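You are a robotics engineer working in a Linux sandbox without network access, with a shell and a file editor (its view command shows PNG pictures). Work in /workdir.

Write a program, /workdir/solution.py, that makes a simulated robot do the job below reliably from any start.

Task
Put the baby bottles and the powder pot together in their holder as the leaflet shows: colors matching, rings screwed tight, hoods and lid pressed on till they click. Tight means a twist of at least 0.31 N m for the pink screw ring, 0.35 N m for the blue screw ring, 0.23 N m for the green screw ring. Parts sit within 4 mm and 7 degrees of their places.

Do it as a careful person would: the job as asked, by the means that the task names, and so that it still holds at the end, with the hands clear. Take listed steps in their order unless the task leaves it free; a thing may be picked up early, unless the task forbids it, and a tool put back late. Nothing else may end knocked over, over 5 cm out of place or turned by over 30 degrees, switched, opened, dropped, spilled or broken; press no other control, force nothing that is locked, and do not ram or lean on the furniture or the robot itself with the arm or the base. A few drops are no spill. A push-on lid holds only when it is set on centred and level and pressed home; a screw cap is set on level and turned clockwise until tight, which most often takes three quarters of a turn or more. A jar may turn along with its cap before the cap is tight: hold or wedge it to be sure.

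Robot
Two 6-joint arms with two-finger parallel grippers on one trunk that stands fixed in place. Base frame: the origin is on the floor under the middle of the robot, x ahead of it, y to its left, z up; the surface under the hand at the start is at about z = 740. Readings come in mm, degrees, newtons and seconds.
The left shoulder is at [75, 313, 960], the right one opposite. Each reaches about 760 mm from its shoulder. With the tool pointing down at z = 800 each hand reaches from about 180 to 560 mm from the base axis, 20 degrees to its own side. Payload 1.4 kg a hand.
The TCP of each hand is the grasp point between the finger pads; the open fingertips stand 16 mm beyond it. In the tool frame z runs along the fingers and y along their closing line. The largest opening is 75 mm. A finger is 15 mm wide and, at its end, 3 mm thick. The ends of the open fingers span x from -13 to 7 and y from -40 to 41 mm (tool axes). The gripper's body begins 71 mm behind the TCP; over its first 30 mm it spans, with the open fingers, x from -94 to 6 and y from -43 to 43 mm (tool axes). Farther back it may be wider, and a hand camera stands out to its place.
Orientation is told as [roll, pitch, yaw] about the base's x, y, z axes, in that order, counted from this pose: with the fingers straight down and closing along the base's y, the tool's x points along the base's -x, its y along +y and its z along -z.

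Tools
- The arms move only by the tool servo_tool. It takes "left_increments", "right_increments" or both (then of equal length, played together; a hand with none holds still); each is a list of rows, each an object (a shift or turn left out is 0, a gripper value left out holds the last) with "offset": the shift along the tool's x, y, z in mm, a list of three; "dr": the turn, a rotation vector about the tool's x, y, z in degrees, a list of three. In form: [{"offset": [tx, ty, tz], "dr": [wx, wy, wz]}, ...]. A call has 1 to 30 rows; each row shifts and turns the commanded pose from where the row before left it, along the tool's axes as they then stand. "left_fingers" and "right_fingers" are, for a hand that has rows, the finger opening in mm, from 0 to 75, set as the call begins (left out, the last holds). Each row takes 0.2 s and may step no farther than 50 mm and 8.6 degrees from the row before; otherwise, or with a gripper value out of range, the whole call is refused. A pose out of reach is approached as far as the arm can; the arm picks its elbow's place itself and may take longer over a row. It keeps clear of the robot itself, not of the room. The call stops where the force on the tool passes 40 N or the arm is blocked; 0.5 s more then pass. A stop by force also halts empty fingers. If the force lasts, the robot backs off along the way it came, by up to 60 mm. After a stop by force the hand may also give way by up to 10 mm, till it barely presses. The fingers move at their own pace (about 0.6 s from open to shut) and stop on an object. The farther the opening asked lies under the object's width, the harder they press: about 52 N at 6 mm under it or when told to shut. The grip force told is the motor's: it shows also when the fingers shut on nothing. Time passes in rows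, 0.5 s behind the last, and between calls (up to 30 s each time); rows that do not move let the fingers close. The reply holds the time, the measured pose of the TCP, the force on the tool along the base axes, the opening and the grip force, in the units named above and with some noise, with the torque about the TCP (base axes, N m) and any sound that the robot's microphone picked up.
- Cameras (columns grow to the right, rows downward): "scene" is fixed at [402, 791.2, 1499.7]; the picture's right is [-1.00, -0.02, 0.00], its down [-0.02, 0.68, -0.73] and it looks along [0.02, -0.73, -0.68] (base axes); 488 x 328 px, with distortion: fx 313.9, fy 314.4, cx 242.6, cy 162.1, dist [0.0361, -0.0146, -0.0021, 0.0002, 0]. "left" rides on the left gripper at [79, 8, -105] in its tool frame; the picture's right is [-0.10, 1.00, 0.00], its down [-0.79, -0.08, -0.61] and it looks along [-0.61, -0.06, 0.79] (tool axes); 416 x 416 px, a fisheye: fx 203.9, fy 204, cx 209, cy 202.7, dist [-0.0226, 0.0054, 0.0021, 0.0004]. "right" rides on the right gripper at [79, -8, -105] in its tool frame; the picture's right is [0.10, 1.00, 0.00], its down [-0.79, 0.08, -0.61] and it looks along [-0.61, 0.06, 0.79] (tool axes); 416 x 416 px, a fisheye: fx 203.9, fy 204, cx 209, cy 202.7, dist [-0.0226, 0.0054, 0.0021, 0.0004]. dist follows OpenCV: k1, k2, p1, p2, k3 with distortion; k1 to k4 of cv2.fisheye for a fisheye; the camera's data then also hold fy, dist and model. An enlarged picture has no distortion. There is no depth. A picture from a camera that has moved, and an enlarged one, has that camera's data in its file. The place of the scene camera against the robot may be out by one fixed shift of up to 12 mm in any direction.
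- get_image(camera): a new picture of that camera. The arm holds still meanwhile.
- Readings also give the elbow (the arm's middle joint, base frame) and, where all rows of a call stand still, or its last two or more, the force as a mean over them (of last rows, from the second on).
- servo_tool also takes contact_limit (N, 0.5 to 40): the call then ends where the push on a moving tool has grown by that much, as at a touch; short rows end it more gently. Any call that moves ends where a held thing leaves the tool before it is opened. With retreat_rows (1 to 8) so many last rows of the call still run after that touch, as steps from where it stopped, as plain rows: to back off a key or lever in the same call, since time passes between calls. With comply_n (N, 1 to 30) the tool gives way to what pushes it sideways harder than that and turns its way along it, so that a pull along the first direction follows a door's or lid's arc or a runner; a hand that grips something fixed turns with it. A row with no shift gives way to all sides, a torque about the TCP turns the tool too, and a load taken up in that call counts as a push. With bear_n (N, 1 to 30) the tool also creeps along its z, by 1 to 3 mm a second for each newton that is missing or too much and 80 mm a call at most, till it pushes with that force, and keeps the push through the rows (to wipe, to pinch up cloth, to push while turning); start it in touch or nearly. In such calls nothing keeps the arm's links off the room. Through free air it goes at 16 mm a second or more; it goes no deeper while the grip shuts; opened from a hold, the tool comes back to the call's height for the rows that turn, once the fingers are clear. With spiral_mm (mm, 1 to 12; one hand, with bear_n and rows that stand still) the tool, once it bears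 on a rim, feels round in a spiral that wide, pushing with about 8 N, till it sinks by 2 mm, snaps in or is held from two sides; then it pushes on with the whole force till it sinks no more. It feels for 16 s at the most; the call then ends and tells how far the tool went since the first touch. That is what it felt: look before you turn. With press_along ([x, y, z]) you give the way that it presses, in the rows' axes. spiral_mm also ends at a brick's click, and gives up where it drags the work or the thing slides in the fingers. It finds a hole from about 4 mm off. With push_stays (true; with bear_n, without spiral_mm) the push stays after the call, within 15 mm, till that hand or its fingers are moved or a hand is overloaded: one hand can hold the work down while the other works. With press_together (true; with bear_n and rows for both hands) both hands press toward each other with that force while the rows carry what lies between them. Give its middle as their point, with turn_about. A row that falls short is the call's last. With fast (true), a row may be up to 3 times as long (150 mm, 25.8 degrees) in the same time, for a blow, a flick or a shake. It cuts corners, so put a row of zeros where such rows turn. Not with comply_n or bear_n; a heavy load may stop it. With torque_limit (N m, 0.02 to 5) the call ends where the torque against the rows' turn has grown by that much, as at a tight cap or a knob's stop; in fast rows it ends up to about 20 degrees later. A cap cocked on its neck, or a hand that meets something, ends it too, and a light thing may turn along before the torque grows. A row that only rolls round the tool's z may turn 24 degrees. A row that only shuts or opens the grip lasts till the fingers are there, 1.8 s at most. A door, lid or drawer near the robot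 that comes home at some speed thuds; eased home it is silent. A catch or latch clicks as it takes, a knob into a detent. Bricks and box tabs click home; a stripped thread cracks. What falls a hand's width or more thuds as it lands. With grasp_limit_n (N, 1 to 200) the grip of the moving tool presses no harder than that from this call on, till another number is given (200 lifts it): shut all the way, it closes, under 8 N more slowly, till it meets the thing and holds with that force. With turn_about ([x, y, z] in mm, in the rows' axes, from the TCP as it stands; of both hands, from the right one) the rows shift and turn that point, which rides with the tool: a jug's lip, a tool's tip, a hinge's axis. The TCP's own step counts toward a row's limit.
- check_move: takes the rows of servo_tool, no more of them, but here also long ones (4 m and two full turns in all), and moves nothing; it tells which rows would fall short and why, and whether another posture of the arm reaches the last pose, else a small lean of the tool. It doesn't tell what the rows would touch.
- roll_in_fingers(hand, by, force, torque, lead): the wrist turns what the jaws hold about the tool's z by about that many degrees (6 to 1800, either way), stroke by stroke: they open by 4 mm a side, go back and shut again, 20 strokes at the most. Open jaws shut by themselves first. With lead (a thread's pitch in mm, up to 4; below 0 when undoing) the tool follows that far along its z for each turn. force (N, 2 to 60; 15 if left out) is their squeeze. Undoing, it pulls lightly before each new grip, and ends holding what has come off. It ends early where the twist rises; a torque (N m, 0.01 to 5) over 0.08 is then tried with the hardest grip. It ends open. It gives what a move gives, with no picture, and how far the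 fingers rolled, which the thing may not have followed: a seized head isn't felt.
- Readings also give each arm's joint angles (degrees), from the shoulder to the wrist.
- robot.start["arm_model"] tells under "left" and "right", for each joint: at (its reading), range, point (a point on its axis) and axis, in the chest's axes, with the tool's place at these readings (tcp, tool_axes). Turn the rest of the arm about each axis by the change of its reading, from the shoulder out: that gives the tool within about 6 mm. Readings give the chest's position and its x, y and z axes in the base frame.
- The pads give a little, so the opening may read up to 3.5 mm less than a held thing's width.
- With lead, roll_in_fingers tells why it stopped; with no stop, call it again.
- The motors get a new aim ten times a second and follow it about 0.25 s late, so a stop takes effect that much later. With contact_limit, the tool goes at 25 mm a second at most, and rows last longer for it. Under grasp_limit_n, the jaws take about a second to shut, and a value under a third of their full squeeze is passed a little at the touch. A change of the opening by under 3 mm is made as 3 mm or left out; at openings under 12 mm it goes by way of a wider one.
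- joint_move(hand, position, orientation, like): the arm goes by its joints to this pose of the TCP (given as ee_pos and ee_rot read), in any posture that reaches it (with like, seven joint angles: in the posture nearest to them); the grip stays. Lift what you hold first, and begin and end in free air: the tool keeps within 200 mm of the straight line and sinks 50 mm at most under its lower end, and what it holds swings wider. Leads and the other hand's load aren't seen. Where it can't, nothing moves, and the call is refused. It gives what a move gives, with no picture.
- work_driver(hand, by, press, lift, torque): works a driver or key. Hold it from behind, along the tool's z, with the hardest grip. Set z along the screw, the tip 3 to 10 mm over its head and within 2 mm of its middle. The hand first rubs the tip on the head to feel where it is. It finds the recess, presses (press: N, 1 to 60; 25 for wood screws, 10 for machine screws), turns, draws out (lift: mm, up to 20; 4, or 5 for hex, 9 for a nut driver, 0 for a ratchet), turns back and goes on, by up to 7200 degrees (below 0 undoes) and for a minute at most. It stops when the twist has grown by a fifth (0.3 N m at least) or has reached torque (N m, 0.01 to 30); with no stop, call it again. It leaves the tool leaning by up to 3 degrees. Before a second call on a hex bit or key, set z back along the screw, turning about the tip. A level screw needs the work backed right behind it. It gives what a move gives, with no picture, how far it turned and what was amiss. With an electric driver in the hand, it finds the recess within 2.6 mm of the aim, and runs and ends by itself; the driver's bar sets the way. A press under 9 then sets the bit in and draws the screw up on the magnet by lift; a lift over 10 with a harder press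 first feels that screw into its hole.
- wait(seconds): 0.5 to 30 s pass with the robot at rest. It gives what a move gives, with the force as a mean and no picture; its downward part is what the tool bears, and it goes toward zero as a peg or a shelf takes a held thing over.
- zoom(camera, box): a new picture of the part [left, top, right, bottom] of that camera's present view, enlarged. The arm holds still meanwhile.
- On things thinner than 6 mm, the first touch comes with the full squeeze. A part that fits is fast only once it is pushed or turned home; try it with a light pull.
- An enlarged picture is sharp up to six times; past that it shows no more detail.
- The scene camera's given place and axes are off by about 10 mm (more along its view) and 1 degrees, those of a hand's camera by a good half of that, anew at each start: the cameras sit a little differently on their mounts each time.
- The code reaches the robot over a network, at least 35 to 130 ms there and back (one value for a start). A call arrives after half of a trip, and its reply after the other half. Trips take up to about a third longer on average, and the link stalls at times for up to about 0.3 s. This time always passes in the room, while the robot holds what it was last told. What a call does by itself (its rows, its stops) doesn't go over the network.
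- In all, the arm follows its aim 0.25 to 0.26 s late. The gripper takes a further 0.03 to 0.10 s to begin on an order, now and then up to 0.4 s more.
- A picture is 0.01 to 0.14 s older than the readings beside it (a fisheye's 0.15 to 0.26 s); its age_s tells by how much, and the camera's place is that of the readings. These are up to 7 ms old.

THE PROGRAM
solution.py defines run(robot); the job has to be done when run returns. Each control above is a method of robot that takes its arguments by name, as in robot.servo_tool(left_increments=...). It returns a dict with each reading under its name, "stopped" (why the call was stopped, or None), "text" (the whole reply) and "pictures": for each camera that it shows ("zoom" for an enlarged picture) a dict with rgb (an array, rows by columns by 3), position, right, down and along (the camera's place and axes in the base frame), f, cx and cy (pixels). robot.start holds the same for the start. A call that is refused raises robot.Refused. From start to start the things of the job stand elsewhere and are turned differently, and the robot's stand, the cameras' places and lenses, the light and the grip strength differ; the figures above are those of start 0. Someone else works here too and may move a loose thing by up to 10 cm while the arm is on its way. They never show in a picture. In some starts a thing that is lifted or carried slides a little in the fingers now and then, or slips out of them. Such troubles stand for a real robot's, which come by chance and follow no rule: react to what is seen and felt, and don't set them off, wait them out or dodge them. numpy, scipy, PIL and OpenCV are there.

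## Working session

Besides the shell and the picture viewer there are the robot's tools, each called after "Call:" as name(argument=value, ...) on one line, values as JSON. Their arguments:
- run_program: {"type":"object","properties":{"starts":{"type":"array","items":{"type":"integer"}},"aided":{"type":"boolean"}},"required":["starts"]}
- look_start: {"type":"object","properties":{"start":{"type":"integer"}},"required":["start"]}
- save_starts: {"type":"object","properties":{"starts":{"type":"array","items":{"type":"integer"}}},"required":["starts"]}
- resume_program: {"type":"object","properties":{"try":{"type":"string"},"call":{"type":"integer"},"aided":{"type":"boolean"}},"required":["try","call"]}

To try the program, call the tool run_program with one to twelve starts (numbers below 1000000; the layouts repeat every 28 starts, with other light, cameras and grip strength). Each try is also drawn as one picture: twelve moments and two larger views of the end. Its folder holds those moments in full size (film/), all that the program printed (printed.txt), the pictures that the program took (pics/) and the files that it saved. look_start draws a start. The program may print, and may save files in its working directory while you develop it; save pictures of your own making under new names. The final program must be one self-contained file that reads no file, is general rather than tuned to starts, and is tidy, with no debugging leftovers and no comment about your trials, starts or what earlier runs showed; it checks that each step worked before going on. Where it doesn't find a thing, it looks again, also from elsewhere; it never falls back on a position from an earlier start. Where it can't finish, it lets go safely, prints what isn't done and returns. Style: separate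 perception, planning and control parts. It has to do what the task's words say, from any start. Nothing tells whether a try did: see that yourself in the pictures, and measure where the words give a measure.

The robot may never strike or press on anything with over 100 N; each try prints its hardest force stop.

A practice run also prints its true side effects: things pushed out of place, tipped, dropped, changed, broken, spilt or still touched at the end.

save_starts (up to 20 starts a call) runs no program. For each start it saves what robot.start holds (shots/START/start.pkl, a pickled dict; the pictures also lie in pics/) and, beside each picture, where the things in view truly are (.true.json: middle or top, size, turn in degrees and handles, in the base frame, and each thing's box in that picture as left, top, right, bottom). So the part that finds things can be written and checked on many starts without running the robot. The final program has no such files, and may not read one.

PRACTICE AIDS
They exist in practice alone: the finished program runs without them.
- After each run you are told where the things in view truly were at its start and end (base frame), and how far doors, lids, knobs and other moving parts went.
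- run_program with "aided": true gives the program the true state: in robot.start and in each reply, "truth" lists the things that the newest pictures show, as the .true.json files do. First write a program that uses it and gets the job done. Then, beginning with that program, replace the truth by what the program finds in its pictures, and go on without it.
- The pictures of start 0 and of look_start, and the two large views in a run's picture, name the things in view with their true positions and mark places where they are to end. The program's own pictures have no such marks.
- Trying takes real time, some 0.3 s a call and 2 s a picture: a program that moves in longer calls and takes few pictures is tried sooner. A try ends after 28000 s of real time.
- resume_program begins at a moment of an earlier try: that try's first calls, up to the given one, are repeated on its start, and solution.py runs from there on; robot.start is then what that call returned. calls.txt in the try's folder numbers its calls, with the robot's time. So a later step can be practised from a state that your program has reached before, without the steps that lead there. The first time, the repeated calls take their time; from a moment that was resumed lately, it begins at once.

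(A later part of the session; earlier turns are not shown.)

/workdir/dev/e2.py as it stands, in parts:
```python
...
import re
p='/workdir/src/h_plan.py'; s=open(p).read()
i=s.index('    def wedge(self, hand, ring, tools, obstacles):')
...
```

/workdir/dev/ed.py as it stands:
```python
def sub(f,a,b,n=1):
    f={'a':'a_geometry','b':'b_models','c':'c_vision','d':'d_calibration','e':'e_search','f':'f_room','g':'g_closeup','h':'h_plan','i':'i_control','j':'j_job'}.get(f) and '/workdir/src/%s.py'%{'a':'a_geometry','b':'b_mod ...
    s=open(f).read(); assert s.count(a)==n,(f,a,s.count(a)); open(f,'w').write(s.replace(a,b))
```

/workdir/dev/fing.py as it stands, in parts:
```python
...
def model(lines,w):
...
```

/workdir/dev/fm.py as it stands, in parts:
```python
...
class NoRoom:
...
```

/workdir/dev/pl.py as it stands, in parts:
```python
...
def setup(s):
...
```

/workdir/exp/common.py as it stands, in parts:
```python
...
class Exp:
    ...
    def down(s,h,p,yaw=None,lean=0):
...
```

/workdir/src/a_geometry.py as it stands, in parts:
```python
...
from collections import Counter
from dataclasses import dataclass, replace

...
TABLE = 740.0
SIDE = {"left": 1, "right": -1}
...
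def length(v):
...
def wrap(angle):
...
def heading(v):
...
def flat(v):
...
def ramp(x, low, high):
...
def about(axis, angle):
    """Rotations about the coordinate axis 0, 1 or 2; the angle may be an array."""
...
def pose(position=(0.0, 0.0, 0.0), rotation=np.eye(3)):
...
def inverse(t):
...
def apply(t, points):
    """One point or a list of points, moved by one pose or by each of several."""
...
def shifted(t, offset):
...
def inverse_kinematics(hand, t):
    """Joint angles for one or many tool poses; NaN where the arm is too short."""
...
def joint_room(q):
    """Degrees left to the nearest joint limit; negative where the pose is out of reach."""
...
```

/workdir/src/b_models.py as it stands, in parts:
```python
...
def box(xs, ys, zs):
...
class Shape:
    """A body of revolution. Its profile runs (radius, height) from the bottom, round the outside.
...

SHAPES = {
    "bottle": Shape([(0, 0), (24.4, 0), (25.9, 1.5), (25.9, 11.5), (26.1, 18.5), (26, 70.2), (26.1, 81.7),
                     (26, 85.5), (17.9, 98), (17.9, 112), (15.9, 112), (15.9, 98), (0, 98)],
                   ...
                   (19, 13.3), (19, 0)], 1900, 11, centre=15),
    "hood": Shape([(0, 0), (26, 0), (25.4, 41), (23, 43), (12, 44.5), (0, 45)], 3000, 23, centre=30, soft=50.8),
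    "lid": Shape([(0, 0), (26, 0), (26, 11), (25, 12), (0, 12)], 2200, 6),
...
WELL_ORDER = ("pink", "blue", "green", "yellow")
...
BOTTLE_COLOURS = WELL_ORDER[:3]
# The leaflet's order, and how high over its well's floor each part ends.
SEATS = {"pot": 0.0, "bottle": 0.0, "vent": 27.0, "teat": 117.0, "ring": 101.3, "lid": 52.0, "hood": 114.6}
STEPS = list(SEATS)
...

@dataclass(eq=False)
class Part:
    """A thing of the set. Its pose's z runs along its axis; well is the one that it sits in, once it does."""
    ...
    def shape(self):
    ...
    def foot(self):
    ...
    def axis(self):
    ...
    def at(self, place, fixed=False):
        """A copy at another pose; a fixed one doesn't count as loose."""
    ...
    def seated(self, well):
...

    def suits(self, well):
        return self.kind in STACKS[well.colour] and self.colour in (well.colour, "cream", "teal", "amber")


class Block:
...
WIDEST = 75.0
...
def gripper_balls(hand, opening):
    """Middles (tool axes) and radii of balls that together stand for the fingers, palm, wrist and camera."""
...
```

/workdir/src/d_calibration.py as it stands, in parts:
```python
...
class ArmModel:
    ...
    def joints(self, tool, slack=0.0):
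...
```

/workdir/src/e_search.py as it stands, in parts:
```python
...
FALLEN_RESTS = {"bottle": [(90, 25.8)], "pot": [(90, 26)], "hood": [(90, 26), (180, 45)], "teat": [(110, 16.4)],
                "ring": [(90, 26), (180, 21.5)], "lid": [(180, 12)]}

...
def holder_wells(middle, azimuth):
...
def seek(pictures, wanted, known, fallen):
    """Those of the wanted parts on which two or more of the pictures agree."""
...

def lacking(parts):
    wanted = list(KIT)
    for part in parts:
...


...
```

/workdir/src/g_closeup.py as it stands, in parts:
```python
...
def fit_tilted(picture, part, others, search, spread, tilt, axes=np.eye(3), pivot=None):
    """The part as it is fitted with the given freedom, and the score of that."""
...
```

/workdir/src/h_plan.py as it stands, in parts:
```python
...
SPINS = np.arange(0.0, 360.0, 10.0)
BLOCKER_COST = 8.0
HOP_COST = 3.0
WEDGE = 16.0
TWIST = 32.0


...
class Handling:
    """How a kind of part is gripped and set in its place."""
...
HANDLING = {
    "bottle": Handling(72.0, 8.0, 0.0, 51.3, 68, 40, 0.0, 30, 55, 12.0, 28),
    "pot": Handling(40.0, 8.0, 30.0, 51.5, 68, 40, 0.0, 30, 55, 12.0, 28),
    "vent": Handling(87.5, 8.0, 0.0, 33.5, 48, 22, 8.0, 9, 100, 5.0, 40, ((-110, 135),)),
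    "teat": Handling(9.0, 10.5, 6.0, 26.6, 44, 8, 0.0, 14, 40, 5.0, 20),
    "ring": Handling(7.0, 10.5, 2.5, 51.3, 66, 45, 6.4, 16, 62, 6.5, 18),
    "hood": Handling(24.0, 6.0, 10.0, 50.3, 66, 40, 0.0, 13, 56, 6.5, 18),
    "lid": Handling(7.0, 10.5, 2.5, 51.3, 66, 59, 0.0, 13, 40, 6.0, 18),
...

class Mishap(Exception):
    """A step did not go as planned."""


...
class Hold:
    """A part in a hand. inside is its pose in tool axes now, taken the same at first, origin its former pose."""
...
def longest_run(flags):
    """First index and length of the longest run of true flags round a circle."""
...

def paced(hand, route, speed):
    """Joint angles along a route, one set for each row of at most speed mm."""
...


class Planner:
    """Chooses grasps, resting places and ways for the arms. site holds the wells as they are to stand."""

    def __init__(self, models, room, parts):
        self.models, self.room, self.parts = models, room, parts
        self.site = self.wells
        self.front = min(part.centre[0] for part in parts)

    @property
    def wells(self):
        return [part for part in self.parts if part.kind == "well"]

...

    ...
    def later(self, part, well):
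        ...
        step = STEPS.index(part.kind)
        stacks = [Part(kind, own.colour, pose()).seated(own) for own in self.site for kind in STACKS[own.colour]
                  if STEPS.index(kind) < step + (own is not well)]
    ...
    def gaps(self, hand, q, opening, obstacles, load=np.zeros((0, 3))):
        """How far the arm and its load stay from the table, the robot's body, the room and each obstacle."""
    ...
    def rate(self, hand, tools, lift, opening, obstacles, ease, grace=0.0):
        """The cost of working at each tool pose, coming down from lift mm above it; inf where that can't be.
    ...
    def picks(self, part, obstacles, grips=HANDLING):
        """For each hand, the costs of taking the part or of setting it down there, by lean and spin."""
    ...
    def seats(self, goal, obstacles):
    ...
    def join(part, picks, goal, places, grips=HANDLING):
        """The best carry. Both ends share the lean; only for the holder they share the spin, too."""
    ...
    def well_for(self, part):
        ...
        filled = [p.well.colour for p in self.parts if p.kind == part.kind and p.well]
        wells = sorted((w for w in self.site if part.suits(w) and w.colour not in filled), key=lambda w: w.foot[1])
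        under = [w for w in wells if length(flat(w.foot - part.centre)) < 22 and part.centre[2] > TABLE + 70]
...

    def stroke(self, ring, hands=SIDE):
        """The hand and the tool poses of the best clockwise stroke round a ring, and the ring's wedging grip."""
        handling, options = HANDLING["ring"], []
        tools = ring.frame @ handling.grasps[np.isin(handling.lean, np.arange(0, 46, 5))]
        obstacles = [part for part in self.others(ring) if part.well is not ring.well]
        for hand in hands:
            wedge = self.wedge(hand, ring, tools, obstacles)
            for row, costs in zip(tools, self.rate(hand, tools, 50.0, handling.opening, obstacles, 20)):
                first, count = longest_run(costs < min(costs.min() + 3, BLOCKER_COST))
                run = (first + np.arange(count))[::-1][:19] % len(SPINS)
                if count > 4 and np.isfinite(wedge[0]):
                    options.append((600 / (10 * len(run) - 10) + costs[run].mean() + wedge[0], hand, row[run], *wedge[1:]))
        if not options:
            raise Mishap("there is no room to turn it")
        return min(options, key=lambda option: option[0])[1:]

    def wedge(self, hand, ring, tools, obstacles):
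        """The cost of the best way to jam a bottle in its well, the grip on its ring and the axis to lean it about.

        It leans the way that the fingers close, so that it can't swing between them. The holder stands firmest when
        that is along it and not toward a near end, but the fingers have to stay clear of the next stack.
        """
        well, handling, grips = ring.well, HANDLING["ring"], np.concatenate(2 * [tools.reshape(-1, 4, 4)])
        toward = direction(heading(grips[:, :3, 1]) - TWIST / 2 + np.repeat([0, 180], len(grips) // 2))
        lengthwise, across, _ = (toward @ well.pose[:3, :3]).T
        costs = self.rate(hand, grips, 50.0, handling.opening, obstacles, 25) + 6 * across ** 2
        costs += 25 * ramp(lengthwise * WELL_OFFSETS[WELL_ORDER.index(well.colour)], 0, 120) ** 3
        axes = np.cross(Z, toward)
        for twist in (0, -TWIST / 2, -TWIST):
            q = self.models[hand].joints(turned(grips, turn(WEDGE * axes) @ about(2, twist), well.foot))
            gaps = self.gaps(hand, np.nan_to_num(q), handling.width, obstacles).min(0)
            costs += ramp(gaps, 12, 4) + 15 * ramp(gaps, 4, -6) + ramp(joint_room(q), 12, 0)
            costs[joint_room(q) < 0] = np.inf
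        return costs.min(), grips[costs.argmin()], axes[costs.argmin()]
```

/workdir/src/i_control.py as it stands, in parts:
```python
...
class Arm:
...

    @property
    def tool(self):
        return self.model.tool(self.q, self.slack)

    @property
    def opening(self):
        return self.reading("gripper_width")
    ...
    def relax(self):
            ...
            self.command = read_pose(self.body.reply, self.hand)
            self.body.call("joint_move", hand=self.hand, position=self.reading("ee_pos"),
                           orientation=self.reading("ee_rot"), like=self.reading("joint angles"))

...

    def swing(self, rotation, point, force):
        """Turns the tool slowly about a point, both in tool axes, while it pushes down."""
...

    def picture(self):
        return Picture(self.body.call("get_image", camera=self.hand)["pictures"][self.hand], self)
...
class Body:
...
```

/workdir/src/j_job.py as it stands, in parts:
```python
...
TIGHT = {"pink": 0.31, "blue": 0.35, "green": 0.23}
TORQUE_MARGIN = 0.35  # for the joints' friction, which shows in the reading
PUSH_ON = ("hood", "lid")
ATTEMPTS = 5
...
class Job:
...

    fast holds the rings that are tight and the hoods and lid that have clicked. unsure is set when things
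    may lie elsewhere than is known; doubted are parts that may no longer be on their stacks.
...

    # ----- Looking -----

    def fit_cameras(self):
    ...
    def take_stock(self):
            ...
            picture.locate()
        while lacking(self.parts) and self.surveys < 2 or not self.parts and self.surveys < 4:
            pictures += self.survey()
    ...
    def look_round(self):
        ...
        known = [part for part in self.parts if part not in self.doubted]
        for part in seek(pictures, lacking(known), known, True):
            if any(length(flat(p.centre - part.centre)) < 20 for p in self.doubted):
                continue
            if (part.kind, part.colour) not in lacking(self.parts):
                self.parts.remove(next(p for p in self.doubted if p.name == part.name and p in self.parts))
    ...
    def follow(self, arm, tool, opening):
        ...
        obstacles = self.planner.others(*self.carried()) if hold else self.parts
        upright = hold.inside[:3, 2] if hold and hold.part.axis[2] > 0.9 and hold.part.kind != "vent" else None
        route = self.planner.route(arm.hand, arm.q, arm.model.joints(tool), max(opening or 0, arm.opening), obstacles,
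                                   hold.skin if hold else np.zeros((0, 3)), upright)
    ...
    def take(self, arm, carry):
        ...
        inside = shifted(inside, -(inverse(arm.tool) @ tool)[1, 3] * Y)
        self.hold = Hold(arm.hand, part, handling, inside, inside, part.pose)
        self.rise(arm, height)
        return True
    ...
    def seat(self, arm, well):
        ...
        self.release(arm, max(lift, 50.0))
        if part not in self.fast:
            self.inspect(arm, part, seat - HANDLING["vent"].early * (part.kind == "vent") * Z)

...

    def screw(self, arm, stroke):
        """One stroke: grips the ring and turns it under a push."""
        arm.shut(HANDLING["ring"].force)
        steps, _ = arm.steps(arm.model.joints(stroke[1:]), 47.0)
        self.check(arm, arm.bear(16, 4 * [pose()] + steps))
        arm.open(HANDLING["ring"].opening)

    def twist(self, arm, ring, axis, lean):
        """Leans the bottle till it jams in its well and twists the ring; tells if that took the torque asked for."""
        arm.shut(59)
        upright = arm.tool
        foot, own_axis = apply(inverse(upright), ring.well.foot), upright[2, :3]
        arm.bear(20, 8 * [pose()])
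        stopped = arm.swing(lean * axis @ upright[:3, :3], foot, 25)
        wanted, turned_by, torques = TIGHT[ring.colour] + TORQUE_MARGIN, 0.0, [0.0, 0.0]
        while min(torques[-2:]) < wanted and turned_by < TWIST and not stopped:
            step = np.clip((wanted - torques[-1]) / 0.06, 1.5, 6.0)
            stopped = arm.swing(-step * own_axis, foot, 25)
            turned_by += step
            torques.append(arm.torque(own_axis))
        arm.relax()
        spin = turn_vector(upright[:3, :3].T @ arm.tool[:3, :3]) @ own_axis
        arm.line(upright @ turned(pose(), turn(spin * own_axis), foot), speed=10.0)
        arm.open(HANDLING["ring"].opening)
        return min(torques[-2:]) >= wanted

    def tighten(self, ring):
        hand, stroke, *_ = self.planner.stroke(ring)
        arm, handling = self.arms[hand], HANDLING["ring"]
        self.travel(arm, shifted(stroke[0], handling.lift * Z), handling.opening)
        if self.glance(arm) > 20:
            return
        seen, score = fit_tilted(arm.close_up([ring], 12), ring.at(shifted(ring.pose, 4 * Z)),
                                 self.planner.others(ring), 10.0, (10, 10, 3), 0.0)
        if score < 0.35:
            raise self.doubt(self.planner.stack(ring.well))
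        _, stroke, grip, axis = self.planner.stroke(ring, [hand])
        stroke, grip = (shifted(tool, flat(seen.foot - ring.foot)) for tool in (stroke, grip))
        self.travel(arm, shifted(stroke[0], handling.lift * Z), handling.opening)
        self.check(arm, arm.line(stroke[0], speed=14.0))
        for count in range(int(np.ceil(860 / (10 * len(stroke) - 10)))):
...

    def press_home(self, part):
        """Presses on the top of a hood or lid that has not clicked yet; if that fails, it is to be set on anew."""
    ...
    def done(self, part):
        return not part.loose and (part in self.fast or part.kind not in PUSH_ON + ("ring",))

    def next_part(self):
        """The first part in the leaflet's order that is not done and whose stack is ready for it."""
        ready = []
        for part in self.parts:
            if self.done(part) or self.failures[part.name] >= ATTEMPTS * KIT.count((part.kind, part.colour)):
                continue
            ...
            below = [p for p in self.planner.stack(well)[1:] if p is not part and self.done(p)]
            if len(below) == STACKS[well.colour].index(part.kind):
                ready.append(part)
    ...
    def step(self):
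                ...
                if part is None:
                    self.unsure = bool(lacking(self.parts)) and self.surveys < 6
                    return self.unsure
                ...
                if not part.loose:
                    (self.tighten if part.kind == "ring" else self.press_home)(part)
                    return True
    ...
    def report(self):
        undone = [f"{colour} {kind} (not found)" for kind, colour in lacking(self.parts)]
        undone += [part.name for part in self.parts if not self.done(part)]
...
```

```bash
cd /workdir && mkdir -p bak && cp -r src bak/src_wedge && cd dev && cat > e3.py <<'E'
from ed import sub
# ---- models
sub('b','''SHAPES = {
''','''# A feeder is a bottle with its vent, teat and ring on, once the ring is screwed down.
SHAPES = {
''')
sub('b','''    "hood": Shape(''','''    "feeder": Shape([(0, 0), (24.4, 0), (25.9, 1.5), (25.9, 11.5), (26.1, 18.5), (26, 70.2), (26.1, 81.7), (26, 85.5),
                     (17.9, 98), (17.9, 101.3), (26, 101.3), (26, 114.6), (21.9, 114.6), (21.9, 122.8), (13.4, 122.8),
                     (13.4, 129), (10, 136.5), (5.5, 144), (5.6, 148.5), (3.5, 153), (0, 153)],
                    1500, 112, painted=[3, 5, 9, 10, 11, 12, 13], centre=108, bulk=[(26, 0), (26, 110)], vivid=0.7),
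    "hood": Shape(''')
s=open('/workdir/src/b_models.py').read()
a=s.index('SEATS = {'); b=s.index('@dataclass(eq=False)')
s=s[:a]+'''SEATS = {"pot": 0.0, "bottle": 0.0, "vent": 27.0, "teat": 117.0, "feeder": 0.0, "ring": 101.3, "lid": 52.0,
         "hood": 114.6}
STEPS = list(SEATS)
STACKS = {**dict.fromkeys(BOTTLE_COLOURS, ("bottle", "vent", "teat", "ring", "hood")), "yellow": ("pot", "lid")}
OWN_COLOURS = {"pot": "cream", "vent": "teal", "teat": "amber"}


def kit(stacks):
    """The kind and colour of each part that the stacks are made of."""
    return [(kind, OWN_COLOURS.get(kind, colour)) for colour, kinds in stacks.items() for kind in ("well", *kinds)]


KIT = kit(STACKS)


'''+s[b:]
s=s.replace('''
    def suits(self, well):
        return self.kind in STACKS[well.colour] and self.colour in (well.colour, "cream", "teal", "amber")
''','')
open('/workdir/src/b_models.py','w').write(s)
sub('e','''"ring": [(90, 26), (180, 21.5)], "lid": [(180, 12)]}''','''"ring": [(90, 26), (180, 21.5)], "lid": [(180, 12)], "feeder": [(90, 26)]}''')
sub('e','''def lacking(parts):
    wanted = list(KIT)''','''def lacking(parts, stacks=STACKS):
    wanted = kit(stacks)''')
# ---- planning
sub('h','''WEDGE = 16.0
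TWIST = 32.0
''','''TWIST = 80.0
STAND_OFF = 140.0
OTHER = {"left": "right", "right": "left"}
''')
sub('h','''    "hood": Handling(''','''    "feeder": Handling(107.5, 8.0, 96.0, 51.3, 66, 59, 0.0, 30, 55, 12.0, 22),
    "hood": Handling(''')
sub('h','''

class Mishap(Exception):''','''# The second hand's grip on a feeder's body while the ring is tightened.
STEADYING = Handling(42.0, 4.0, 0.0, 51.3, 75, 45, 0.0, 0, 0, 0.0, 0, ((-90, -55), (85, 100)))


class Mishap(Exception):''')
sub('h','''    """Chooses grasps, resting places and ways for the arms. site holds the wells as they are to stand."""

    def __init__(self, models, room, parts):
        self.models, self.room, self.parts = models, room, parts
        self.site = self.wells
''','''    """Chooses grasps, resting places and ways for the arms.

    site holds the wells as they are to stand, stacks the kinds of part that go into each.
    """

    def __init__(self, models, room, parts):
        self.models, self.room, self.parts = models, room, parts
        self.site, self.stacks = self.wells, dict(STACKS)
''')
sub('h','''for own in self.site for kind in STACKS[own.colour]''','''for own in self.site for kind in self.stacks[own.colour]''')
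sub('h','''        wells = sorted((w for w in self.site if part.suits(w) and w.colour not in filled), key=lambda w: w.foot[1])''',
'''        colours = [c for c in WELL_ORDER if (part.kind, part.colour) in kit({c: self.stacks[c]}) and c not in filled]
        wells = sorted((well for well in self.site if well.colour in colours), key=lambda well: well.foot[1])''')
p='/workdir/src/h_plan.py'; s=open(p).read()
i=s.index('    def stroke(self, ring, hands=SIDE):')
s=s[:i]+'''    def stroke(self, ring, hands=SIDE):
        """The hand and the tool poses of the best clockwise stroke round a ring."""
        handling, options = HANDLING["ring"], []
        tools = ring.frame @ handling.grasps[np.isin(handling.lean, np.arange(0, 46, 5))]
        obstacles = [part for part in self.others(ring) if part.well is not ring.well]
        for hand in hands:
            for row, costs in zip(tools, self.rate(hand, tools, 50.0, handling.opening, obstacles, 20)):
                first, count = longest_run(costs < min(costs.min() + 3, BLOCKER_COST))
                run = (first + np.arange(count))[::-1][:19] % len(SPINS)
                if count > 4:
                    options.append((600 / (10 * len(run) - 10) + costs[run].mean(), hand, row[run]))
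        if not options:
            raise Mishap("there is no room to turn it")
        return min(options, key=lambda option: option[0])[1:]

    def lifting(self, feeder):
        """The carry that takes a feeder out of its well and back into it."""
        others = self.others(feeder)
        return self.unblocked(self.join(feeder, self.picks(feeder, others), feeder, self.seats(feeder, others)))

    def meeting(self, hold):
        """Where in the air a held feeder is best twisted: the pose of the tool that holds it and that of the other."""
        helper, count = OTHER[hold.hand], len(SPINS)
        obstacles = [part.at(part.pose, fixed=True) for part in self.others(hold.part)]
        grips = pose(rotation=about(2, SPINS)) @ inverse(hold.inside)
        swept = (np.arange(count)[:, None] - np.arange(int(TWIST / 10) + 1)) % count
        apart = hands_apart(hold.hand, grips, STEADYING.grasps[:, 0])[:, swept].min(-1)
        crowding = 3 * ramp(apart, 35, 15) ** 2 + np.where(apart < 15, np.inf, 0)
        crowding = crowding[:, (np.arange(count) - np.arange(count)[:, None]) % count]
        spots = np.array(box(np.arange(300, 451, 50.0), np.arange(-150, 151, 50.0), TABLE + np.array([60, 120, 185])))
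        prices = length(flat(spots - hold.origin[:3, 3])) / 150 + (spots[:, 2] - TABLE) / 60
        best = (np.inf, None, None)
        for spot, price in sorted(zip(spots, prices), key=lambda item: item[1]):
            if price + 1.5 > best[0]:
                break
            tools, holds = shifted(grips, spot), shifted(STEADYING.grasps, spot)
            twisting = self.rate(hold.hand, tools, 0.0, hold.handling.opening, obstacles, 45)[swept].max(-1)
            q = self.models[hold.hand].joints(tools[twisting.argmin()][None])
            if np.isinf(twisting.min()) or self.gaps(hold.hand, q, 0.0, obstacles, hold.skin).min() < 20:
                continue
            steadying = np.where(SIDE[helper] * holds[..., 1, 2] < -0.4, 0, np.inf)
            for back in (0, STAND_OFF / 2, STAND_OFF):
                free = np.isfinite(steadying)
                steadying[free] += self.rate(helper, holds[free] @ pose(-back * Z), 0.0, WIDEST, obstacles, 200) / 2
            costs = price + steadying[..., None] + twisting + crowding
            lean, spin, own = np.unravel_index(costs.argmin(), costs.shape)
            best = min(best, (costs.min(), tools[own], holds[lean, spin]), key=lambda option: option[0])
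        if np.isinf(best[0]):
            raise Mishap("there is no room for both hands")
        return best[1:]
'''
s=s.replace('''def paced(hand, route, speed):''','''def hands_apart(hand, tools, other_tools):
    """The gap between the two open hands, for each pose of the other hand and each pose of this one."""
    (own, own_radii), (other, other_radii) = (gripper_balls(h, WIDEST) for h in (hand, OTHER[hand]))
    own = apply(tools, own)
    return np.array([(length(own[:, :, None] - points) - other_radii - own_radii[:, None]).min((1, 2))
                     for points in apply(other_tools, other)])


def paced(hand, route, speed):''')
open(p,'w').write(s)
# ---- control
p='/workdir/src/i_control.py'; s=open(p).read()
a=s.index('    def swing(self'); b=s.index('    def picture(self):')
s=s[:a]+s[b:]
s=s.replace('''            self.body.call("joint_move", hand=self.hand, position=self.reading("ee_pos"),
                           orientation=self.reading("ee_rot"), like=self.reading("joint angles"))''','''            with suppress(Mishap):   # it is refused close to the other hand
                self.body.call("joint_move", hand=self.hand, position=self.reading("ee_pos"),
                               orientation=self.reading("ee_rot"), like=self.reading("joint angles"))''')
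open(p,'w').write(s)
sub('a','from dataclasses import','from contextlib import suppress\nfrom dataclasses import')
# ---- job
p='/workdir/src/j_job.py'; s=open(p).read()
a=s.index('    def screw(self, arm, stroke):'); b=s.index('    def press_home(self, part):')
s=s[:a]+'''    def screw(self, arm, stroke):
        """One stroke: grips the ring and turns it under a push."""
        arm.shut(HANDLING["ring"].force)
        steps, _ = arm.steps(arm.model.joints(stroke[1:]), 47.0)
        self.check(arm, arm.bear(16, 4 * [pose()] + steps))
        arm.open(HANDLING["ring"].opening)

    def screw_down(self, ring):
        """Turns a ring till the bottle turns along in its well; from then on the stack is one feeder."""
        hand, stroke = self.planner.stroke(ring)
        arm, handling, stack = self.arms[hand], HANDLING["ring"], self.planner.stack(ring.well)
        self.travel(arm, shifted(stroke[0], handling.lift * Z), handling.opening)
        if self.glance(arm) > 20:
            return
        seen, score = fit_tilted(arm.close_up([ring], 12), ring.at(shifted(ring.pose, 4 * Z)),
                                 self.planner.others(ring), 10.0, (10, 10, 3), 0.0)
        if score < 0.35:
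            raise self.doubt(stack)
        stroke = shifted(self.planner.stroke(ring, [hand])[1], flat(seen.foot - ring.foot))
        self.travel(arm, shifted(stroke[0], handling.lift * Z), handling.opening)
        self.check(arm, arm.line(stroke[0], speed=14.0))
        for count in range(int(np.ceil(THREAD / (10 * len(stroke) - 10)))):
            if count:
                self.check(arm, arm.move(arm.model.joints(stroke[::-1]), 47.0))
            self.screw(arm, stroke)
        self.rise(arm, handling.lift)
        self.parts[:] = self.planner.others(*stack[1:]) + [Part("feeder", ring.colour, pose()).seated(ring.well)]
        self.planner.stacks[ring.colour] = ("feeder", "hood")

    def steady(self, helper, grip):
        """The second hand looks at the feeder that the first one holds, and grips its body."""
        feeder, = self.carried()
        self.check(helper, helper.line(grip @ pose(-60 * Z), speed=20.0))
        seen, score = fit_tilted(helper.close_up([feeder], 12), feeder, self.planner.others(feeder), 14.0, 8, 2.0)
        if score < 0.3:
            raise Mishap("the second hand does not see it")
        grip = shifted(grip, apply(seen.pose, STEADYING.height * Z) - apply(grip, STEADYING.depth * Z))
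        self.check(helper, helper.line(grip @ pose(-40 * Z), grip, speed=10.0))
        helper.centre(np.zeros(3), grip[:3, 3], 1.8)
        helper.shut(STEADYING.force)
        if abs(helper.opening - STEADYING.width) > 4:
            raise Mishap("the second hand did not get hold of it")

    def twist(self, arm):
        """Turns the ring of a steadied feeder, stroke by stroke, till that takes the torque asked for."""
        hold = self.hold
        stroke = arm.tool @ hold.inside @ pose(rotation=about(2, np.linspace(0, -TWIST, 9))) @ inverse(hold.inside)
        route = arm.model.joints(stroke)
        route = route[:np.argmin(np.r_[joint_room(route) > -1, False])]
        for count in range(10 * (len(route) > 2)):
            if count:
                arm.open(hold.handling.opening)
                arm.move(route[::-1], 40.0)
                arm.shut(hold.handling.force)
            stopped = arm.move(route[1:], 19.0, torque_limit=TIGHT[hold.part.colour] + TORQUE_MARGIN)
            if "torque" in (stopped or ""):
                return True
            self.check(arm, stopped not in (None, FELL_SHORT))
        return False

    def tighten(self, feeder):
        """Lifts a feeder out of its well, tightens its ring between both hands and puts it back."""
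        well, carry = feeder.well, self.planner.lifting(feeder)
        arm, helper = self.arms[carry.hand], self.arms[OTHER[carry.hand]]
        if carry.part is not feeder:
            return self.carry(carry)
        if not self.take(arm, carry):
            raise Mishap("it has moved")
        self.look_at_held(arm)
        tool, grip = self.planner.meeting(self.hold)
        self.travel(arm, tool)
        self.look_at_held(arm)
        self.follow(helper, grip @ pose(-STAND_OFF * Z), WIDEST)
        try:
            self.steady(helper, grip)
            if self.twist(arm):
                self.fast.add(feeder)
        finally:
            helper.open(WIDEST)
            helper.line(grip @ pose(-STAND_OFF * Z), speed=20.0)
        self.seat(arm, well)
        if feeder not in self.fast:
            raise Mishap("it does not get tight")

'''+s[b:]
open(p,'w').write(s)
sub('j','''TORQUE_MARGIN = 0.35  # for the joints' friction, which shows in the reading
''','''TORQUE_MARGIN = 0.3   # a ring gives a little after it is let go
THREAD = 860.0   # how far a ring is turned to be sure that it is down
''')
sub('j','''        self.hold = Hold(arm.hand, part, handling, inside, inside, part.pose)
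''','''        self.hold, part.well = Hold(arm.hand, part, handling, inside, inside, part.pose), None
''')
sub('j','''        if part not in self.fast:
            self.inspect(''','''        if part.kind not in PUSH_ON or part not in self.fast:
            self.inspect(''')
sub('j','''part.kind not in PUSH_ON + ("ring",))''','''part.kind not in PUSH_ON + ("ring", "feeder"))''')
sub('j','''        ready = []
        for part in self.parts:
            if self.done(part) or self.failures[part.name] >= ATTEMPTS * KIT.count((part.kind, part.colour)):''','''        ready = []
        for part in self.parts:
            if self.done(part) or self.failures[part.name] >= ATTEMPTS * (2 if part.kind in ("vent", "teat") else 1):''')
sub('j','STACKS[well.colour].index','self.planner.stacks[well.colour].index')
sub('j','''(self.tighten if part.kind == "ring" else self.press_home)(part)''','''{"ring": self.screw_down, "feeder": self.tighten}.get(part.kind, self.press_home)(part)''')
sub('j','''        for part in seek(pictures, lacking(known), known, True):''','''        for part in seek(pictures, lacking(known, self.planner.stacks), known, True):''')
sub('j','''not in lacking(self.parts):''','''not in self.missing:''')
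sub('j','''self.unsure = bool(lacking(self.parts)) and''','''self.unsure = bool(self.missing) and''')
sub('j','''for kind, colour in lacking(self.parts)]''','''for kind, colour in self.missing]''')
sub('j','''    # ----- Looking -----
''','''    @property
    def missing(self):
        return lacking(self.parts, self.planner.stacks if self.planner else STACKS)

    # ----- Looking -----
''')
sub('j','while lacking(self.parts) and','while self.missing and')
sub('j','fast holds the rings that are tight','fast holds the feeders that are tight')
E
python3 e3.py && cat > mt.py <<'E'
from pl import *
for s,yaw,x,y in ((1,-56,416,21),(3,-92,316,-22),(4,-91,477,-186),(5,90,362,12)):
    pl=setup(s); wells=holder_wells(np.array([x,y,0.]),yaw)
    pl.parts[:]=wells+[p for p in pl.parts if p.kind in('hood','lid') and min(length(flat(p.centre-w.foot)) for w in wells)>60]+[Part('feeder',w.colour,pose()).seated(w) for w in wells[:3]]+[Part('pot','cream',pose()).seated(wells[3])]
    for f in [p for p in pl.parts if p.kind=='feeder']:
        c=pl.lifting(f); ins=inverse(c.grasp); t=time.time()
        T,G=pl.meeting(Hold(c.hand,f,c.handling,ins,ins,f.pose)); ln=lambda T:np.degrees(np.arcsin(-T[2,0]))
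        print(s,f.colour,c.hand,'lean %.0f'%ln(c.end),'A',T[:3,3].round(),pl.models[c.hand].joints(T).round(),'B lean %.0f'%ln(G),pl.models[OTHER[c.hand]].joints(G).round(),'%.1fs'%(time.time()-t))
E
OMP_NUM_THREADS=1 python3 mt.py
```

```text
1 pink left lean -0 A [350. -50. 916.] [ 46.  37.  70.  71.  90. 115.] B lean -78 [ 13.  48. 122.  -3.  12. 107.] 2.7s
1 blue left lean 2 A [350. -50. 915.] [ 46.  40.  65.  74.  92. 105.] B lean -78 [ 13.  48. 122.  -3.  12. 107.] 3.5sTraceback (most recent call last):
  File "/workdir/dev/mt.py", line 7, in <module>
    T,G=pl.meeting(Hold(c.hand,f,c.handling,ins,ins,f.pose)); ln=lambda T:np.degrees(np.arcsin(-T[2,0]))
        ~~~~~~~~~~^^^^^^^^^^^^^^^^^^^^^^^^^^^^^^^^^^^^^^^^^^
  File "/workdir/src/h_plan.py", line 485, in meeting
    raise Mishap("there is no room for both hands")
lib.Mishap: there is no room for both hands
```

```bash
cd /workdir/dev && cat > mt2.py <<'E'
from lib import *
from fm import NoRoom, models
pl=Planner(models,NoRoom(),holder_wells(np.array([900,0,0.]),90))
ST=Handling(42.0, 4.0, 0.0, 51.3, 75, 45, 0.0, 0, 0, 0.0, 0, ((-100, -55), (80, 110)))
H=HANDLING['feeder']
for la in (0,20,40):
    grips=H.grasps[np.argmin(abs(H.lean-la))]
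    ap=hands_apart('left',grips,ST.grasps[::4,0])
    print('A lean',la)
    for l,a in zip(ST.lean[::4],ap): print('  B',l,a[::3].round().astype(int))
for spot in ((350,-50,800),(350,0,860),(400,0,860),(350,50,860),(400,0,925)):
    holds=shifted(ST.grasps,np.array(spot,float)); print(spot)
    c=[pl.rate('right',holds@pose(-b*Z),0,75,[],200) for b in (0,70,140)]
    for i in range(0,len(ST.lean),4):
        ok=np.flatnonzero(np.isfinite(c[0][i]+c[1][i]))
        if len(ok): print('  ',ST.lean[i],' '.join('%d:%.1f/%.0f'%(wrap(heading(holds[i,j,:3,2])),c[0][i,j],c[2][i,j]) for j in ok))
    for la in (0,20,40):
        t=pl.rate('left',shifted(H.grasps[np.argmin(abs(H.lean-la))],np.array(spot,float)),0,66,[],45); print('   A',la,np.isfinite(t).sum(),'%.1f'%t.min(),end='')
    print()
E
OMP_NUM_THREADS=1 python3 mt2.py | cut -c1-190
```

```text
A lean 0
  B -100.0 [49 48 54 63 54 49 49 49 54 63 54 49]
  B -90.0 [38 23 49 58 52 51 51 51 52 58 42 23]
  B -80.0 [19  0 26 35 46 46 48 46 42 35 20  2]
  B -70.0 [ -2 -12   2   9  28  38  40  38  18  10  -3 -16]
  B -60.0 [-15 -17 -14 -14  17  30  27  27   1 -12  -7 -14]
  B 82.5 [22  6  2  3 -1 -3  2 -3 -1  3  2  6]
  B 92.5 [29 16 16  8 14 13 13 13 14  8 16 16]
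  B 102.5 [37 26 24 25 24 24 27 24 24 25 24 26]
A lean 20
  B -100.0 [47 49 55 63 53 47 48 47 53 63 55 49]
  B -90.0 [48 48 50 56 53 48 42 48 51 56 50 48]
  B -80.0 [48 31 36 35 28 43 22 43 26 38 32 37]
  B -70.0 [27  6 11 10  6 30 14 24  1 12  7 12]
  B -60.0 [ 11 -12 -12 -15  -6   8  13   0  -8 -11 -14  -6]
  B 82.5 [14  3  2  4  4  5 13  5  4  4  2  3]
  B 92.5 [29 13 15 18 15 16 31 16 15 18 15 13]
  B 102.5 [36 27 25 31 24 26 38 26 24 31 25 27]
A lean 40
  B -100.0 [46 47 54 64 53 46 18 46 53 64 54 47]
  B -90.0 [47 47 50 55 36 42  1 44 38 55 50 47]
  B -80.0 [46 43 43 37 12 25  2 23 17 43 43 43]
  B -70.0 [44 37 22 13 -5  0  2 -1 -1 19 25 37]
  B -60.0 [ 34  14  -4  -9 -11 -17 -17 -20 -12  -5   4  22]
  B 82.5 [-6  0 -6 -1  2  7 21  7  2 -1 -6  0]
  B 92.5 [16 10 10  3 15 16 32 16 15  3 10 10]
  B 102.5 [31 20 25 21 24 27 38 27 24 21 25 20]
(350, -50, 800)
   -80.0 100:0.9/inf
   -70.0 100:0.5/0 110:0.3/inf
   -60.0 100:0.5/0 110:0.3/1 120:0.2/inf
   82.5 80:0.7/1 90:0.2/inf
   A 0 14 0.4   A 20 21 0.2   A 40 17 0.8
(350, 0, 860)
   -80.0 110:0.9/inf
   -70.0 110:0.4/inf
   -60.0 100:1.6/0 110:0.4/1 120:0.3/inf
   82.5 50:0.2/inf 60:0.2/inf 70:0.2/1 80:0.2/0 90:0.2/1 100:0.2/inf
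   A 0 6 1.1   A 20 18 0.2   A 40 16 0.8
(400, 0, 860)
   -70.0 100:1.8/0 110:0.4/inf
   -60.0 -30:0.3/inf -20:0.5/inf 100:0.8/0 110:0.4/inf
   82.5 20:0.2/inf 30:0.2/inf 40:0.2/inf 50:0.2/inf 60:0.2/1 70:0.2/0 80:0.2/0 90:0.2/1 100:0.3/inf -20:0.5/inf
   A 0 0 inf   A 20 15 0.2   A 40 16 0.8
(350, 50, 860)
   -70.0 110:1.3/0 120:0.4/inf
   -60.0 110:0.6/0 120:0.4/inf
   82.5 50:0.2/inf 60:0.2/inf 70:0.2/1 80:0.2/0 90:0.2/0 100:0.2/1 110:0.4/inf
   A 0 20 0.6   A 20 19 0.2   A 40 17 0.8
(400, 0, 925)
   -70.0 100:1.8/inf
   -60.0 -20:0.5/inf 100:0.8/1 110:0.4/inf
   82.5 20:0.2/inf 30:0.2/inf 40:0.2/inf 50:0.2/0 60:0.2/0 70:0.2/0 80:0.2/0 90:0.2/1 100:0.3/inf -20:0.5/inf
   92.5 30:0.2/inf 40:0.3/inf 50:0.3/inf 60:0.2/1 70:0.2/inf 80:0.2/inf
   A 0 0 inf   A 20 4 1.6   A 40 13 0.8
```

```bash
cd /workdir/dev && cat > mt3.py <<'E'
from lib import *
from fm import NoRoom, models
ST=Handling(42.0, 4.0, 0.0, 51.3, 75, 45, 0.0, 0, 0, 0.0, 0, ((-100, -90), (102.5, 110)))
SG=ST.grasps[[0,4,5,7]]; SL=ST.lean[[0,4,5,7]]
H=HANDLING['feeder']; LA=(0,15,30,45); GA=np.array([H.grasps[np.argmin(abs(H.lean-l))] for l in LA])
swept=(np.arange(36)[:,None]-np.arange(9))%36; rel=(np.arange(36)-np.arange(36)[:,None])%36
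AP=np.array([hands_apart('left',g,SG[:,0])[:,swept].min(-1)[:,rel] for g in GA])  # la, lb, sb, sa
def room(h,T):
    q=inverse_kinematics(h,T); r=joint_room(q); r=np.minimum(r,np.nan_to_num(np.minimum(65-np.abs(q[...,4]-90),q[...,2]-25),nan=-99)); return r,q
bl,rl=gripper_balls('left',66); br,rr=gripper_balls('right',75)
out=[]
for x,y,z,tilt,az in itertools.product((300,350,400),(-50,0,50,100),(960,1000,1040),(30,45,60,75,90),range(0,360,15)):
    R=about(2,az)@about(1,tilt); F=pose(np.array([x,y,z])-108*R[:,2],R)
    holds=F@SG; rb=np.min([room('right',holds@pose(-b*Z))[0]+b/14 for b in (0,70,140)],0)
    if rb.max()<12: continue
    tools=F@GA; ra=room('left',tools)[0][:,swept].min(-1)
    if ra.max(1).min()<8: continue
    sc=np.minimum(np.minimum(ra[:,None,None,:],rb[None,:,:,None]),AP-10)
    m=sc.max(-1).min(0); lb,sb=np.unravel_index(m.argmax(),m.shape); sa=sc[:,lb,sb].argmax(-1)
    low=min((apply(holds[lb,sb]@pose(-b*Z),br)[:,2]-rr).min() for b in (0,140)); lowa=min((apply(tools[i,swept[s]],bl)[...,2]-rl).min() for i,s in enumerate(sa))
    out.append((m.max(),x,y,z,tilt,az,SL[lb],SPINS[sb],low,lowa,F[2,3]-26*np.sin(np.radians(tilt)),room('right',holds[lb,sb])[1].round(),sc[:,lb,sb].max(-1).round()))
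out.sort(key=lambda o:-o[0])
for o in out[:14]+[o for o in out if min(o[8:11])>920][:10]: print('%.0f'%o[0],o[1:6],'B',o[6],o[7],'low %.0f %.0f %.0f'%o[8:11],o[11],o[12])
E
time OMP_NUM_THREADS=1 python3 mt3.py | cut -c1-190
```

```text
20 (350, -50, 960, 45, 105) B -90.0 170.0 low 873 864 865 [ 10.  17. 121.  34.  45.  92.] [20. 20. 20. 20.]
20 (400, -50, 960, 45, 105) B -90.0 170.0 low 873 860 865 [  8.  26. 107.  40.  45.  91.] [20. 20. 20. 20.]
19 (400, 50, 1000, 45, 120) B -90.0 160.0 low 905 900 905 [22. 30. 93. 36. 45. 99.] [19. 19. 19. 19.]
19 (350, 0, 1000, 45, 120) B -90.0 160.0 low 905 900 905 [ 17.  18. 110.  36.  44.  93.] [19. 19. 19. 19.]
19 (400, 50, 960, 45, 120) B -90.0 160.0 low 865 864 865 [22. 33. 98. 29. 45. 99.] [19. 19. 19. 19.]
18 (300, -50, 960, 45, 105) B -90.0 170.0 low 873 864 865 [ 11.   7. 133.  30.  45.  95.] [20. 20. 20. 18.]
18 (400, 0, 960, 45, 120) B -90.0 160.0 low 865 864 865 [ 15.  32. 100.  35.  43.  90.] [18. 18. 18. 18.]
18 (400, 100, 1040, 45, 135) B -90.0 150.0 low 936 940 945 [27. 37. 75. 42. 43. 96.] [18. 18. 18. 18.]
17 (400, 0, 1000, 45, 120) B -90.0 150.0 low 896 900 905 [ 16.  20. 111.  20.  44. 101.] [17. 17. 17. 17.]
17 (400, 0, 1040, 45, 120) B -90.0 150.0 low 936 940 945 [ 16.  17. 106.  29.  44. 101.] [17. 17. 17. 17.]
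17 (300, -50, 1000, 45, 120) B -90.0 150.0 low 896 900 905 [ 11.  -1. 136.  21.  42.  94.] [17. 17. 17. 17.]
17 (400, -50, 1000, 45, 105) B -90.0 160.0 low 905 900 905 [  9.  14. 116.  28.  46. 101.] [17. 17. 17. 17.]
17 (400, -50, 1040, 45, 105) B -90.0 160.0 low 945 940 945 [  9.  11. 111.  37.  46. 101.] [17. 17. 17. 17.]
17 (400, 0, 960, 45, 105) B -90.0 170.0 low 873 860 865 [ 16.  27. 107.  32.  46. 101.] [17. 17. 17. 17.]
18 (400, 100, 1040, 45, 135) B -90.0 150.0 low 936 940 945 [27. 37. 75. 42. 43. 96.] [18. 18. 18. 18.]
17 (400, 0, 1040, 45, 120) B -90.0 150.0 low 936 940 945 [ 16.  17. 106.  29.  44. 101.] [17. 17. 17. 17.]
17 (400, -50, 1040, 45, 105) B -90.0 160.0 low 945 940 945 [  9.  11. 111.  37.  46. 101.] [17. 17. 17. 17.]
17 (400, -50, 1040, 60, 105) B -100.0 150.0 low 955 923 963 [  8.   3. 117.  27.  51. 101.] [17. 17. 17. 17.]
16 (400, 50, 1040, 45, 120) B -90.0 160.0 low 945 940 945 [22. 28. 87. 45. 45. 99.] [16. 16. 16. 16.]
16 (350, -50, 1040, 45, 120) B -90.0 150.0 low 936 940 945 [  9.   6. 118.  34.  41.  92.] [16. 16. 16. 16.]
16 (350, 50, 1040, 45, 135) B -90.0 150.0 low 936 940 945 [24. 23. 97. 38. 41. 92.] [16. 16. 16. 16.]
16 (400, 50, 1040, 45, 135) B -90.0 140.0 low 926 940 945 [ 22.  25.  98.  22.  41. 100.] [16. 16. 16. 16.]
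16 (400, -50, 1040, 45, 120) B -90.0 140.0 low 926 940 945 [  8.   9. 120.  15.  42. 102.] [16. 16. 16. 16.]
15 (350, 50, 1040, 45, 120) B -90.0 160.0 low 945 940 945 [ 25.  17. 102.  37.  46. 103.] [15. 15. 15. 15.]
real	0m5.363s
user	0m4.955s
sys	0m0.359s
```

```bash
cd /workdir/dev && cat > e4.py <<'E'
from ed import sub
p='/workdir/src/h_plan.py'; s=open(p).read()
i=s.index('    def meeting(self, hold):')
s=s[:i]+'''    def margins(self, hand, tools, obstacles, load=np.zeros((0, 3))):
        """For each pose of the open hand, the lesser of the degrees left to its joints and of the mm left round it."""
        q = self.models[hand].joints(tools)
        room = np.minimum(joint_room(q), np.nan_to_num(q[:, 2]) - 21)
        if room.max() > 0:
            room[room > 0] = np.minimum(room[room > 0], self.gaps(hand, q[room > 0], WIDEST, obstacles, load).min(0) - 15)
        return room

    def meeting(self, hold):
        """Where in the air a held feeder is best twisted: the pose of the tool that holds it and that of the other.

        The feeder leans toward the side of the hand on its ring, so that both hands come from above.
        """
        helper, obstacles, count = OTHER[hold.hand], self.others(hold.part), len(SPINS)
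        grips, holds = pose(rotation=about(2, SPINS)) @ inverse(hold.inside), STEADYING.grasps[0]
        swept = (np.arange(count)[:, None] - np.arange(int(TWIST / 10) + 1)) % count
        apart = hands_apart(hold.hand, grips, holds[0])[swept].min(-1)
        apart = apart[(np.arange(count) - np.arange(count)[:, None]) % count]
        options = []
        for x, y, z, azimuth in itertools.product((340, 390), (-40, 40), (930, 985, 1040), (105, 125)):
            frame = pose([x, y, z], about(2, SIDE[hold.hand] * azimuth) @ about(1, 45)) @ pose(-hold.part.shape.centre)
            twisting = self.margins(hold.hand, frame @ grips, obstacles, hold.skin)[swept].min(-1)
            steadying = np.min([self.margins(helper, frame @ holds @ pose(-back * Z), obstacles) + back / 20
                                for back in (0, STAND_OFF / 2, STAND_OFF)], 0)
            scores = np.minimum(np.minimum(steadying[:, None], twisting), apart - 12)
            spin, own = np.unravel_index(scores.argmax(), scores.shape)
            if scores.max() > 2:
                options.append((min(scores.max(), 14) - z / 40, frame @ grips[own], frame @ holds[spin]))
        if not options:
            raise Mishap("there is no room for both hands")
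        return max(options, key=lambda option: option[0])[1:]
'''
a=s.index('def hands_apart'); b=s.index('def paced(')
s=s[:a]+'''def hands_apart(hand, tools, other_tool):
    """The gap between the two open hands, for each pose of one of them."""
    (own, own_radii), (other, other_radii) = (gripper_balls(h, WIDEST) for h in (hand, OTHER[hand]))
    distances = length(apply(tools, own)[:, :, None] - apply(other_tool, other))
    return (distances - other_radii - own_radii[:, None]).min((1, 2))


'''+s[b:]
s=s.replace("((-90, -55), (85, 100)))","((-90, -90),))")
open(p,'w').write(s)
sub('j','''        upright = hold.inside[:3, 2] if hold and hold.part.axis[2] > 0.9 and hold.part.kind != "vent" else None
''','''        level = hold and hold.part.kind != "vent" and min(hold.part.axis[2], (tool @ hold.inside)[2, 2]) > 0.9
        upright = hold.inside[:3, 2] if level else None
''')
E
python3 e4.py; OMP_NUM_THREADS=1 python3 mt.py
```

```text
1 pink left lean -0 A [337. -36. 935.] [ 42.   5. 127.   1.  81.  90.] B lean -45 [ 11.  23. 125.  14.  39.  90.] 0.4s
1 blue left lean 2 A [338. -35. 935.] [ 37.  11. 120.   8.  67.  80.] B lean -45 [ 11.  20. 125.  25.  44.  98.] 0.5s
1 green right lean 12 A [ 336.   35. 1044.] [ 47.  -2. 109.  16.  87.  19.] B lean -45 [ 12.  -0. 129.  14.  42.  99.] 0.5s
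3 pink left lean -0 A [387. -36. 935.] [ 38.  12. 116.   5.  79.  68.] B lean -45 [ 10.  28. 124.  -4.  41.  99.] 0.4s
3 blue left lean -0 A [387. -36. 935.] [ 37.  11. 120.   3.  78.  87.] B lean -45 [ 10.  32. 110.  21.  40.  87.] 0.4s
3 green right lean -0 A [387. -44. 935.] [ 30.   9. 114.  15.  73.  13.] B lean -45 [ 22.  35. 100.  26.  44.  91.] 0.5s
4 pink right lean 12 A [337. -45. 935.] [ 28.  -1. 132.   3.  64.  30.] B lean -45 [ 24.  25. 114.  27.  45. 104.] 0.4s
4 blue right lean 10 A [337. -45. 935.] [ 27.   1. 129.   7.  62.  29.] B lean -45 [ 24.  25. 114.  27.  45. 104.] 0.5s
4 green right lean 7 A [338. -45. 935.] [ 27.   2. 126.  11.  61.  27.] B lean -45 [ 24.  25. 114.  27.  45. 104.] 0.4s
5 pink right lean -0 A [387. -44. 990.] [ 28.   6. 106.  28.  71.  17.] B lean -45 [21. 32. 93. 39. 42. 90.] 0.6s
5 blue right lean 5 A [386. -44. 990.] [ 28.   2. 113.  21.  74.  19.] B lean -45 [21. 32. 93. 39. 42. 90.] 0.6s
5 green left lean -0 A [ 339.  -35. 1045.] [36.  7. 98. 36. 62. 69.] B lean -45 [ 12.  -0. 123.  35.  47. 102.] 0.7s
```

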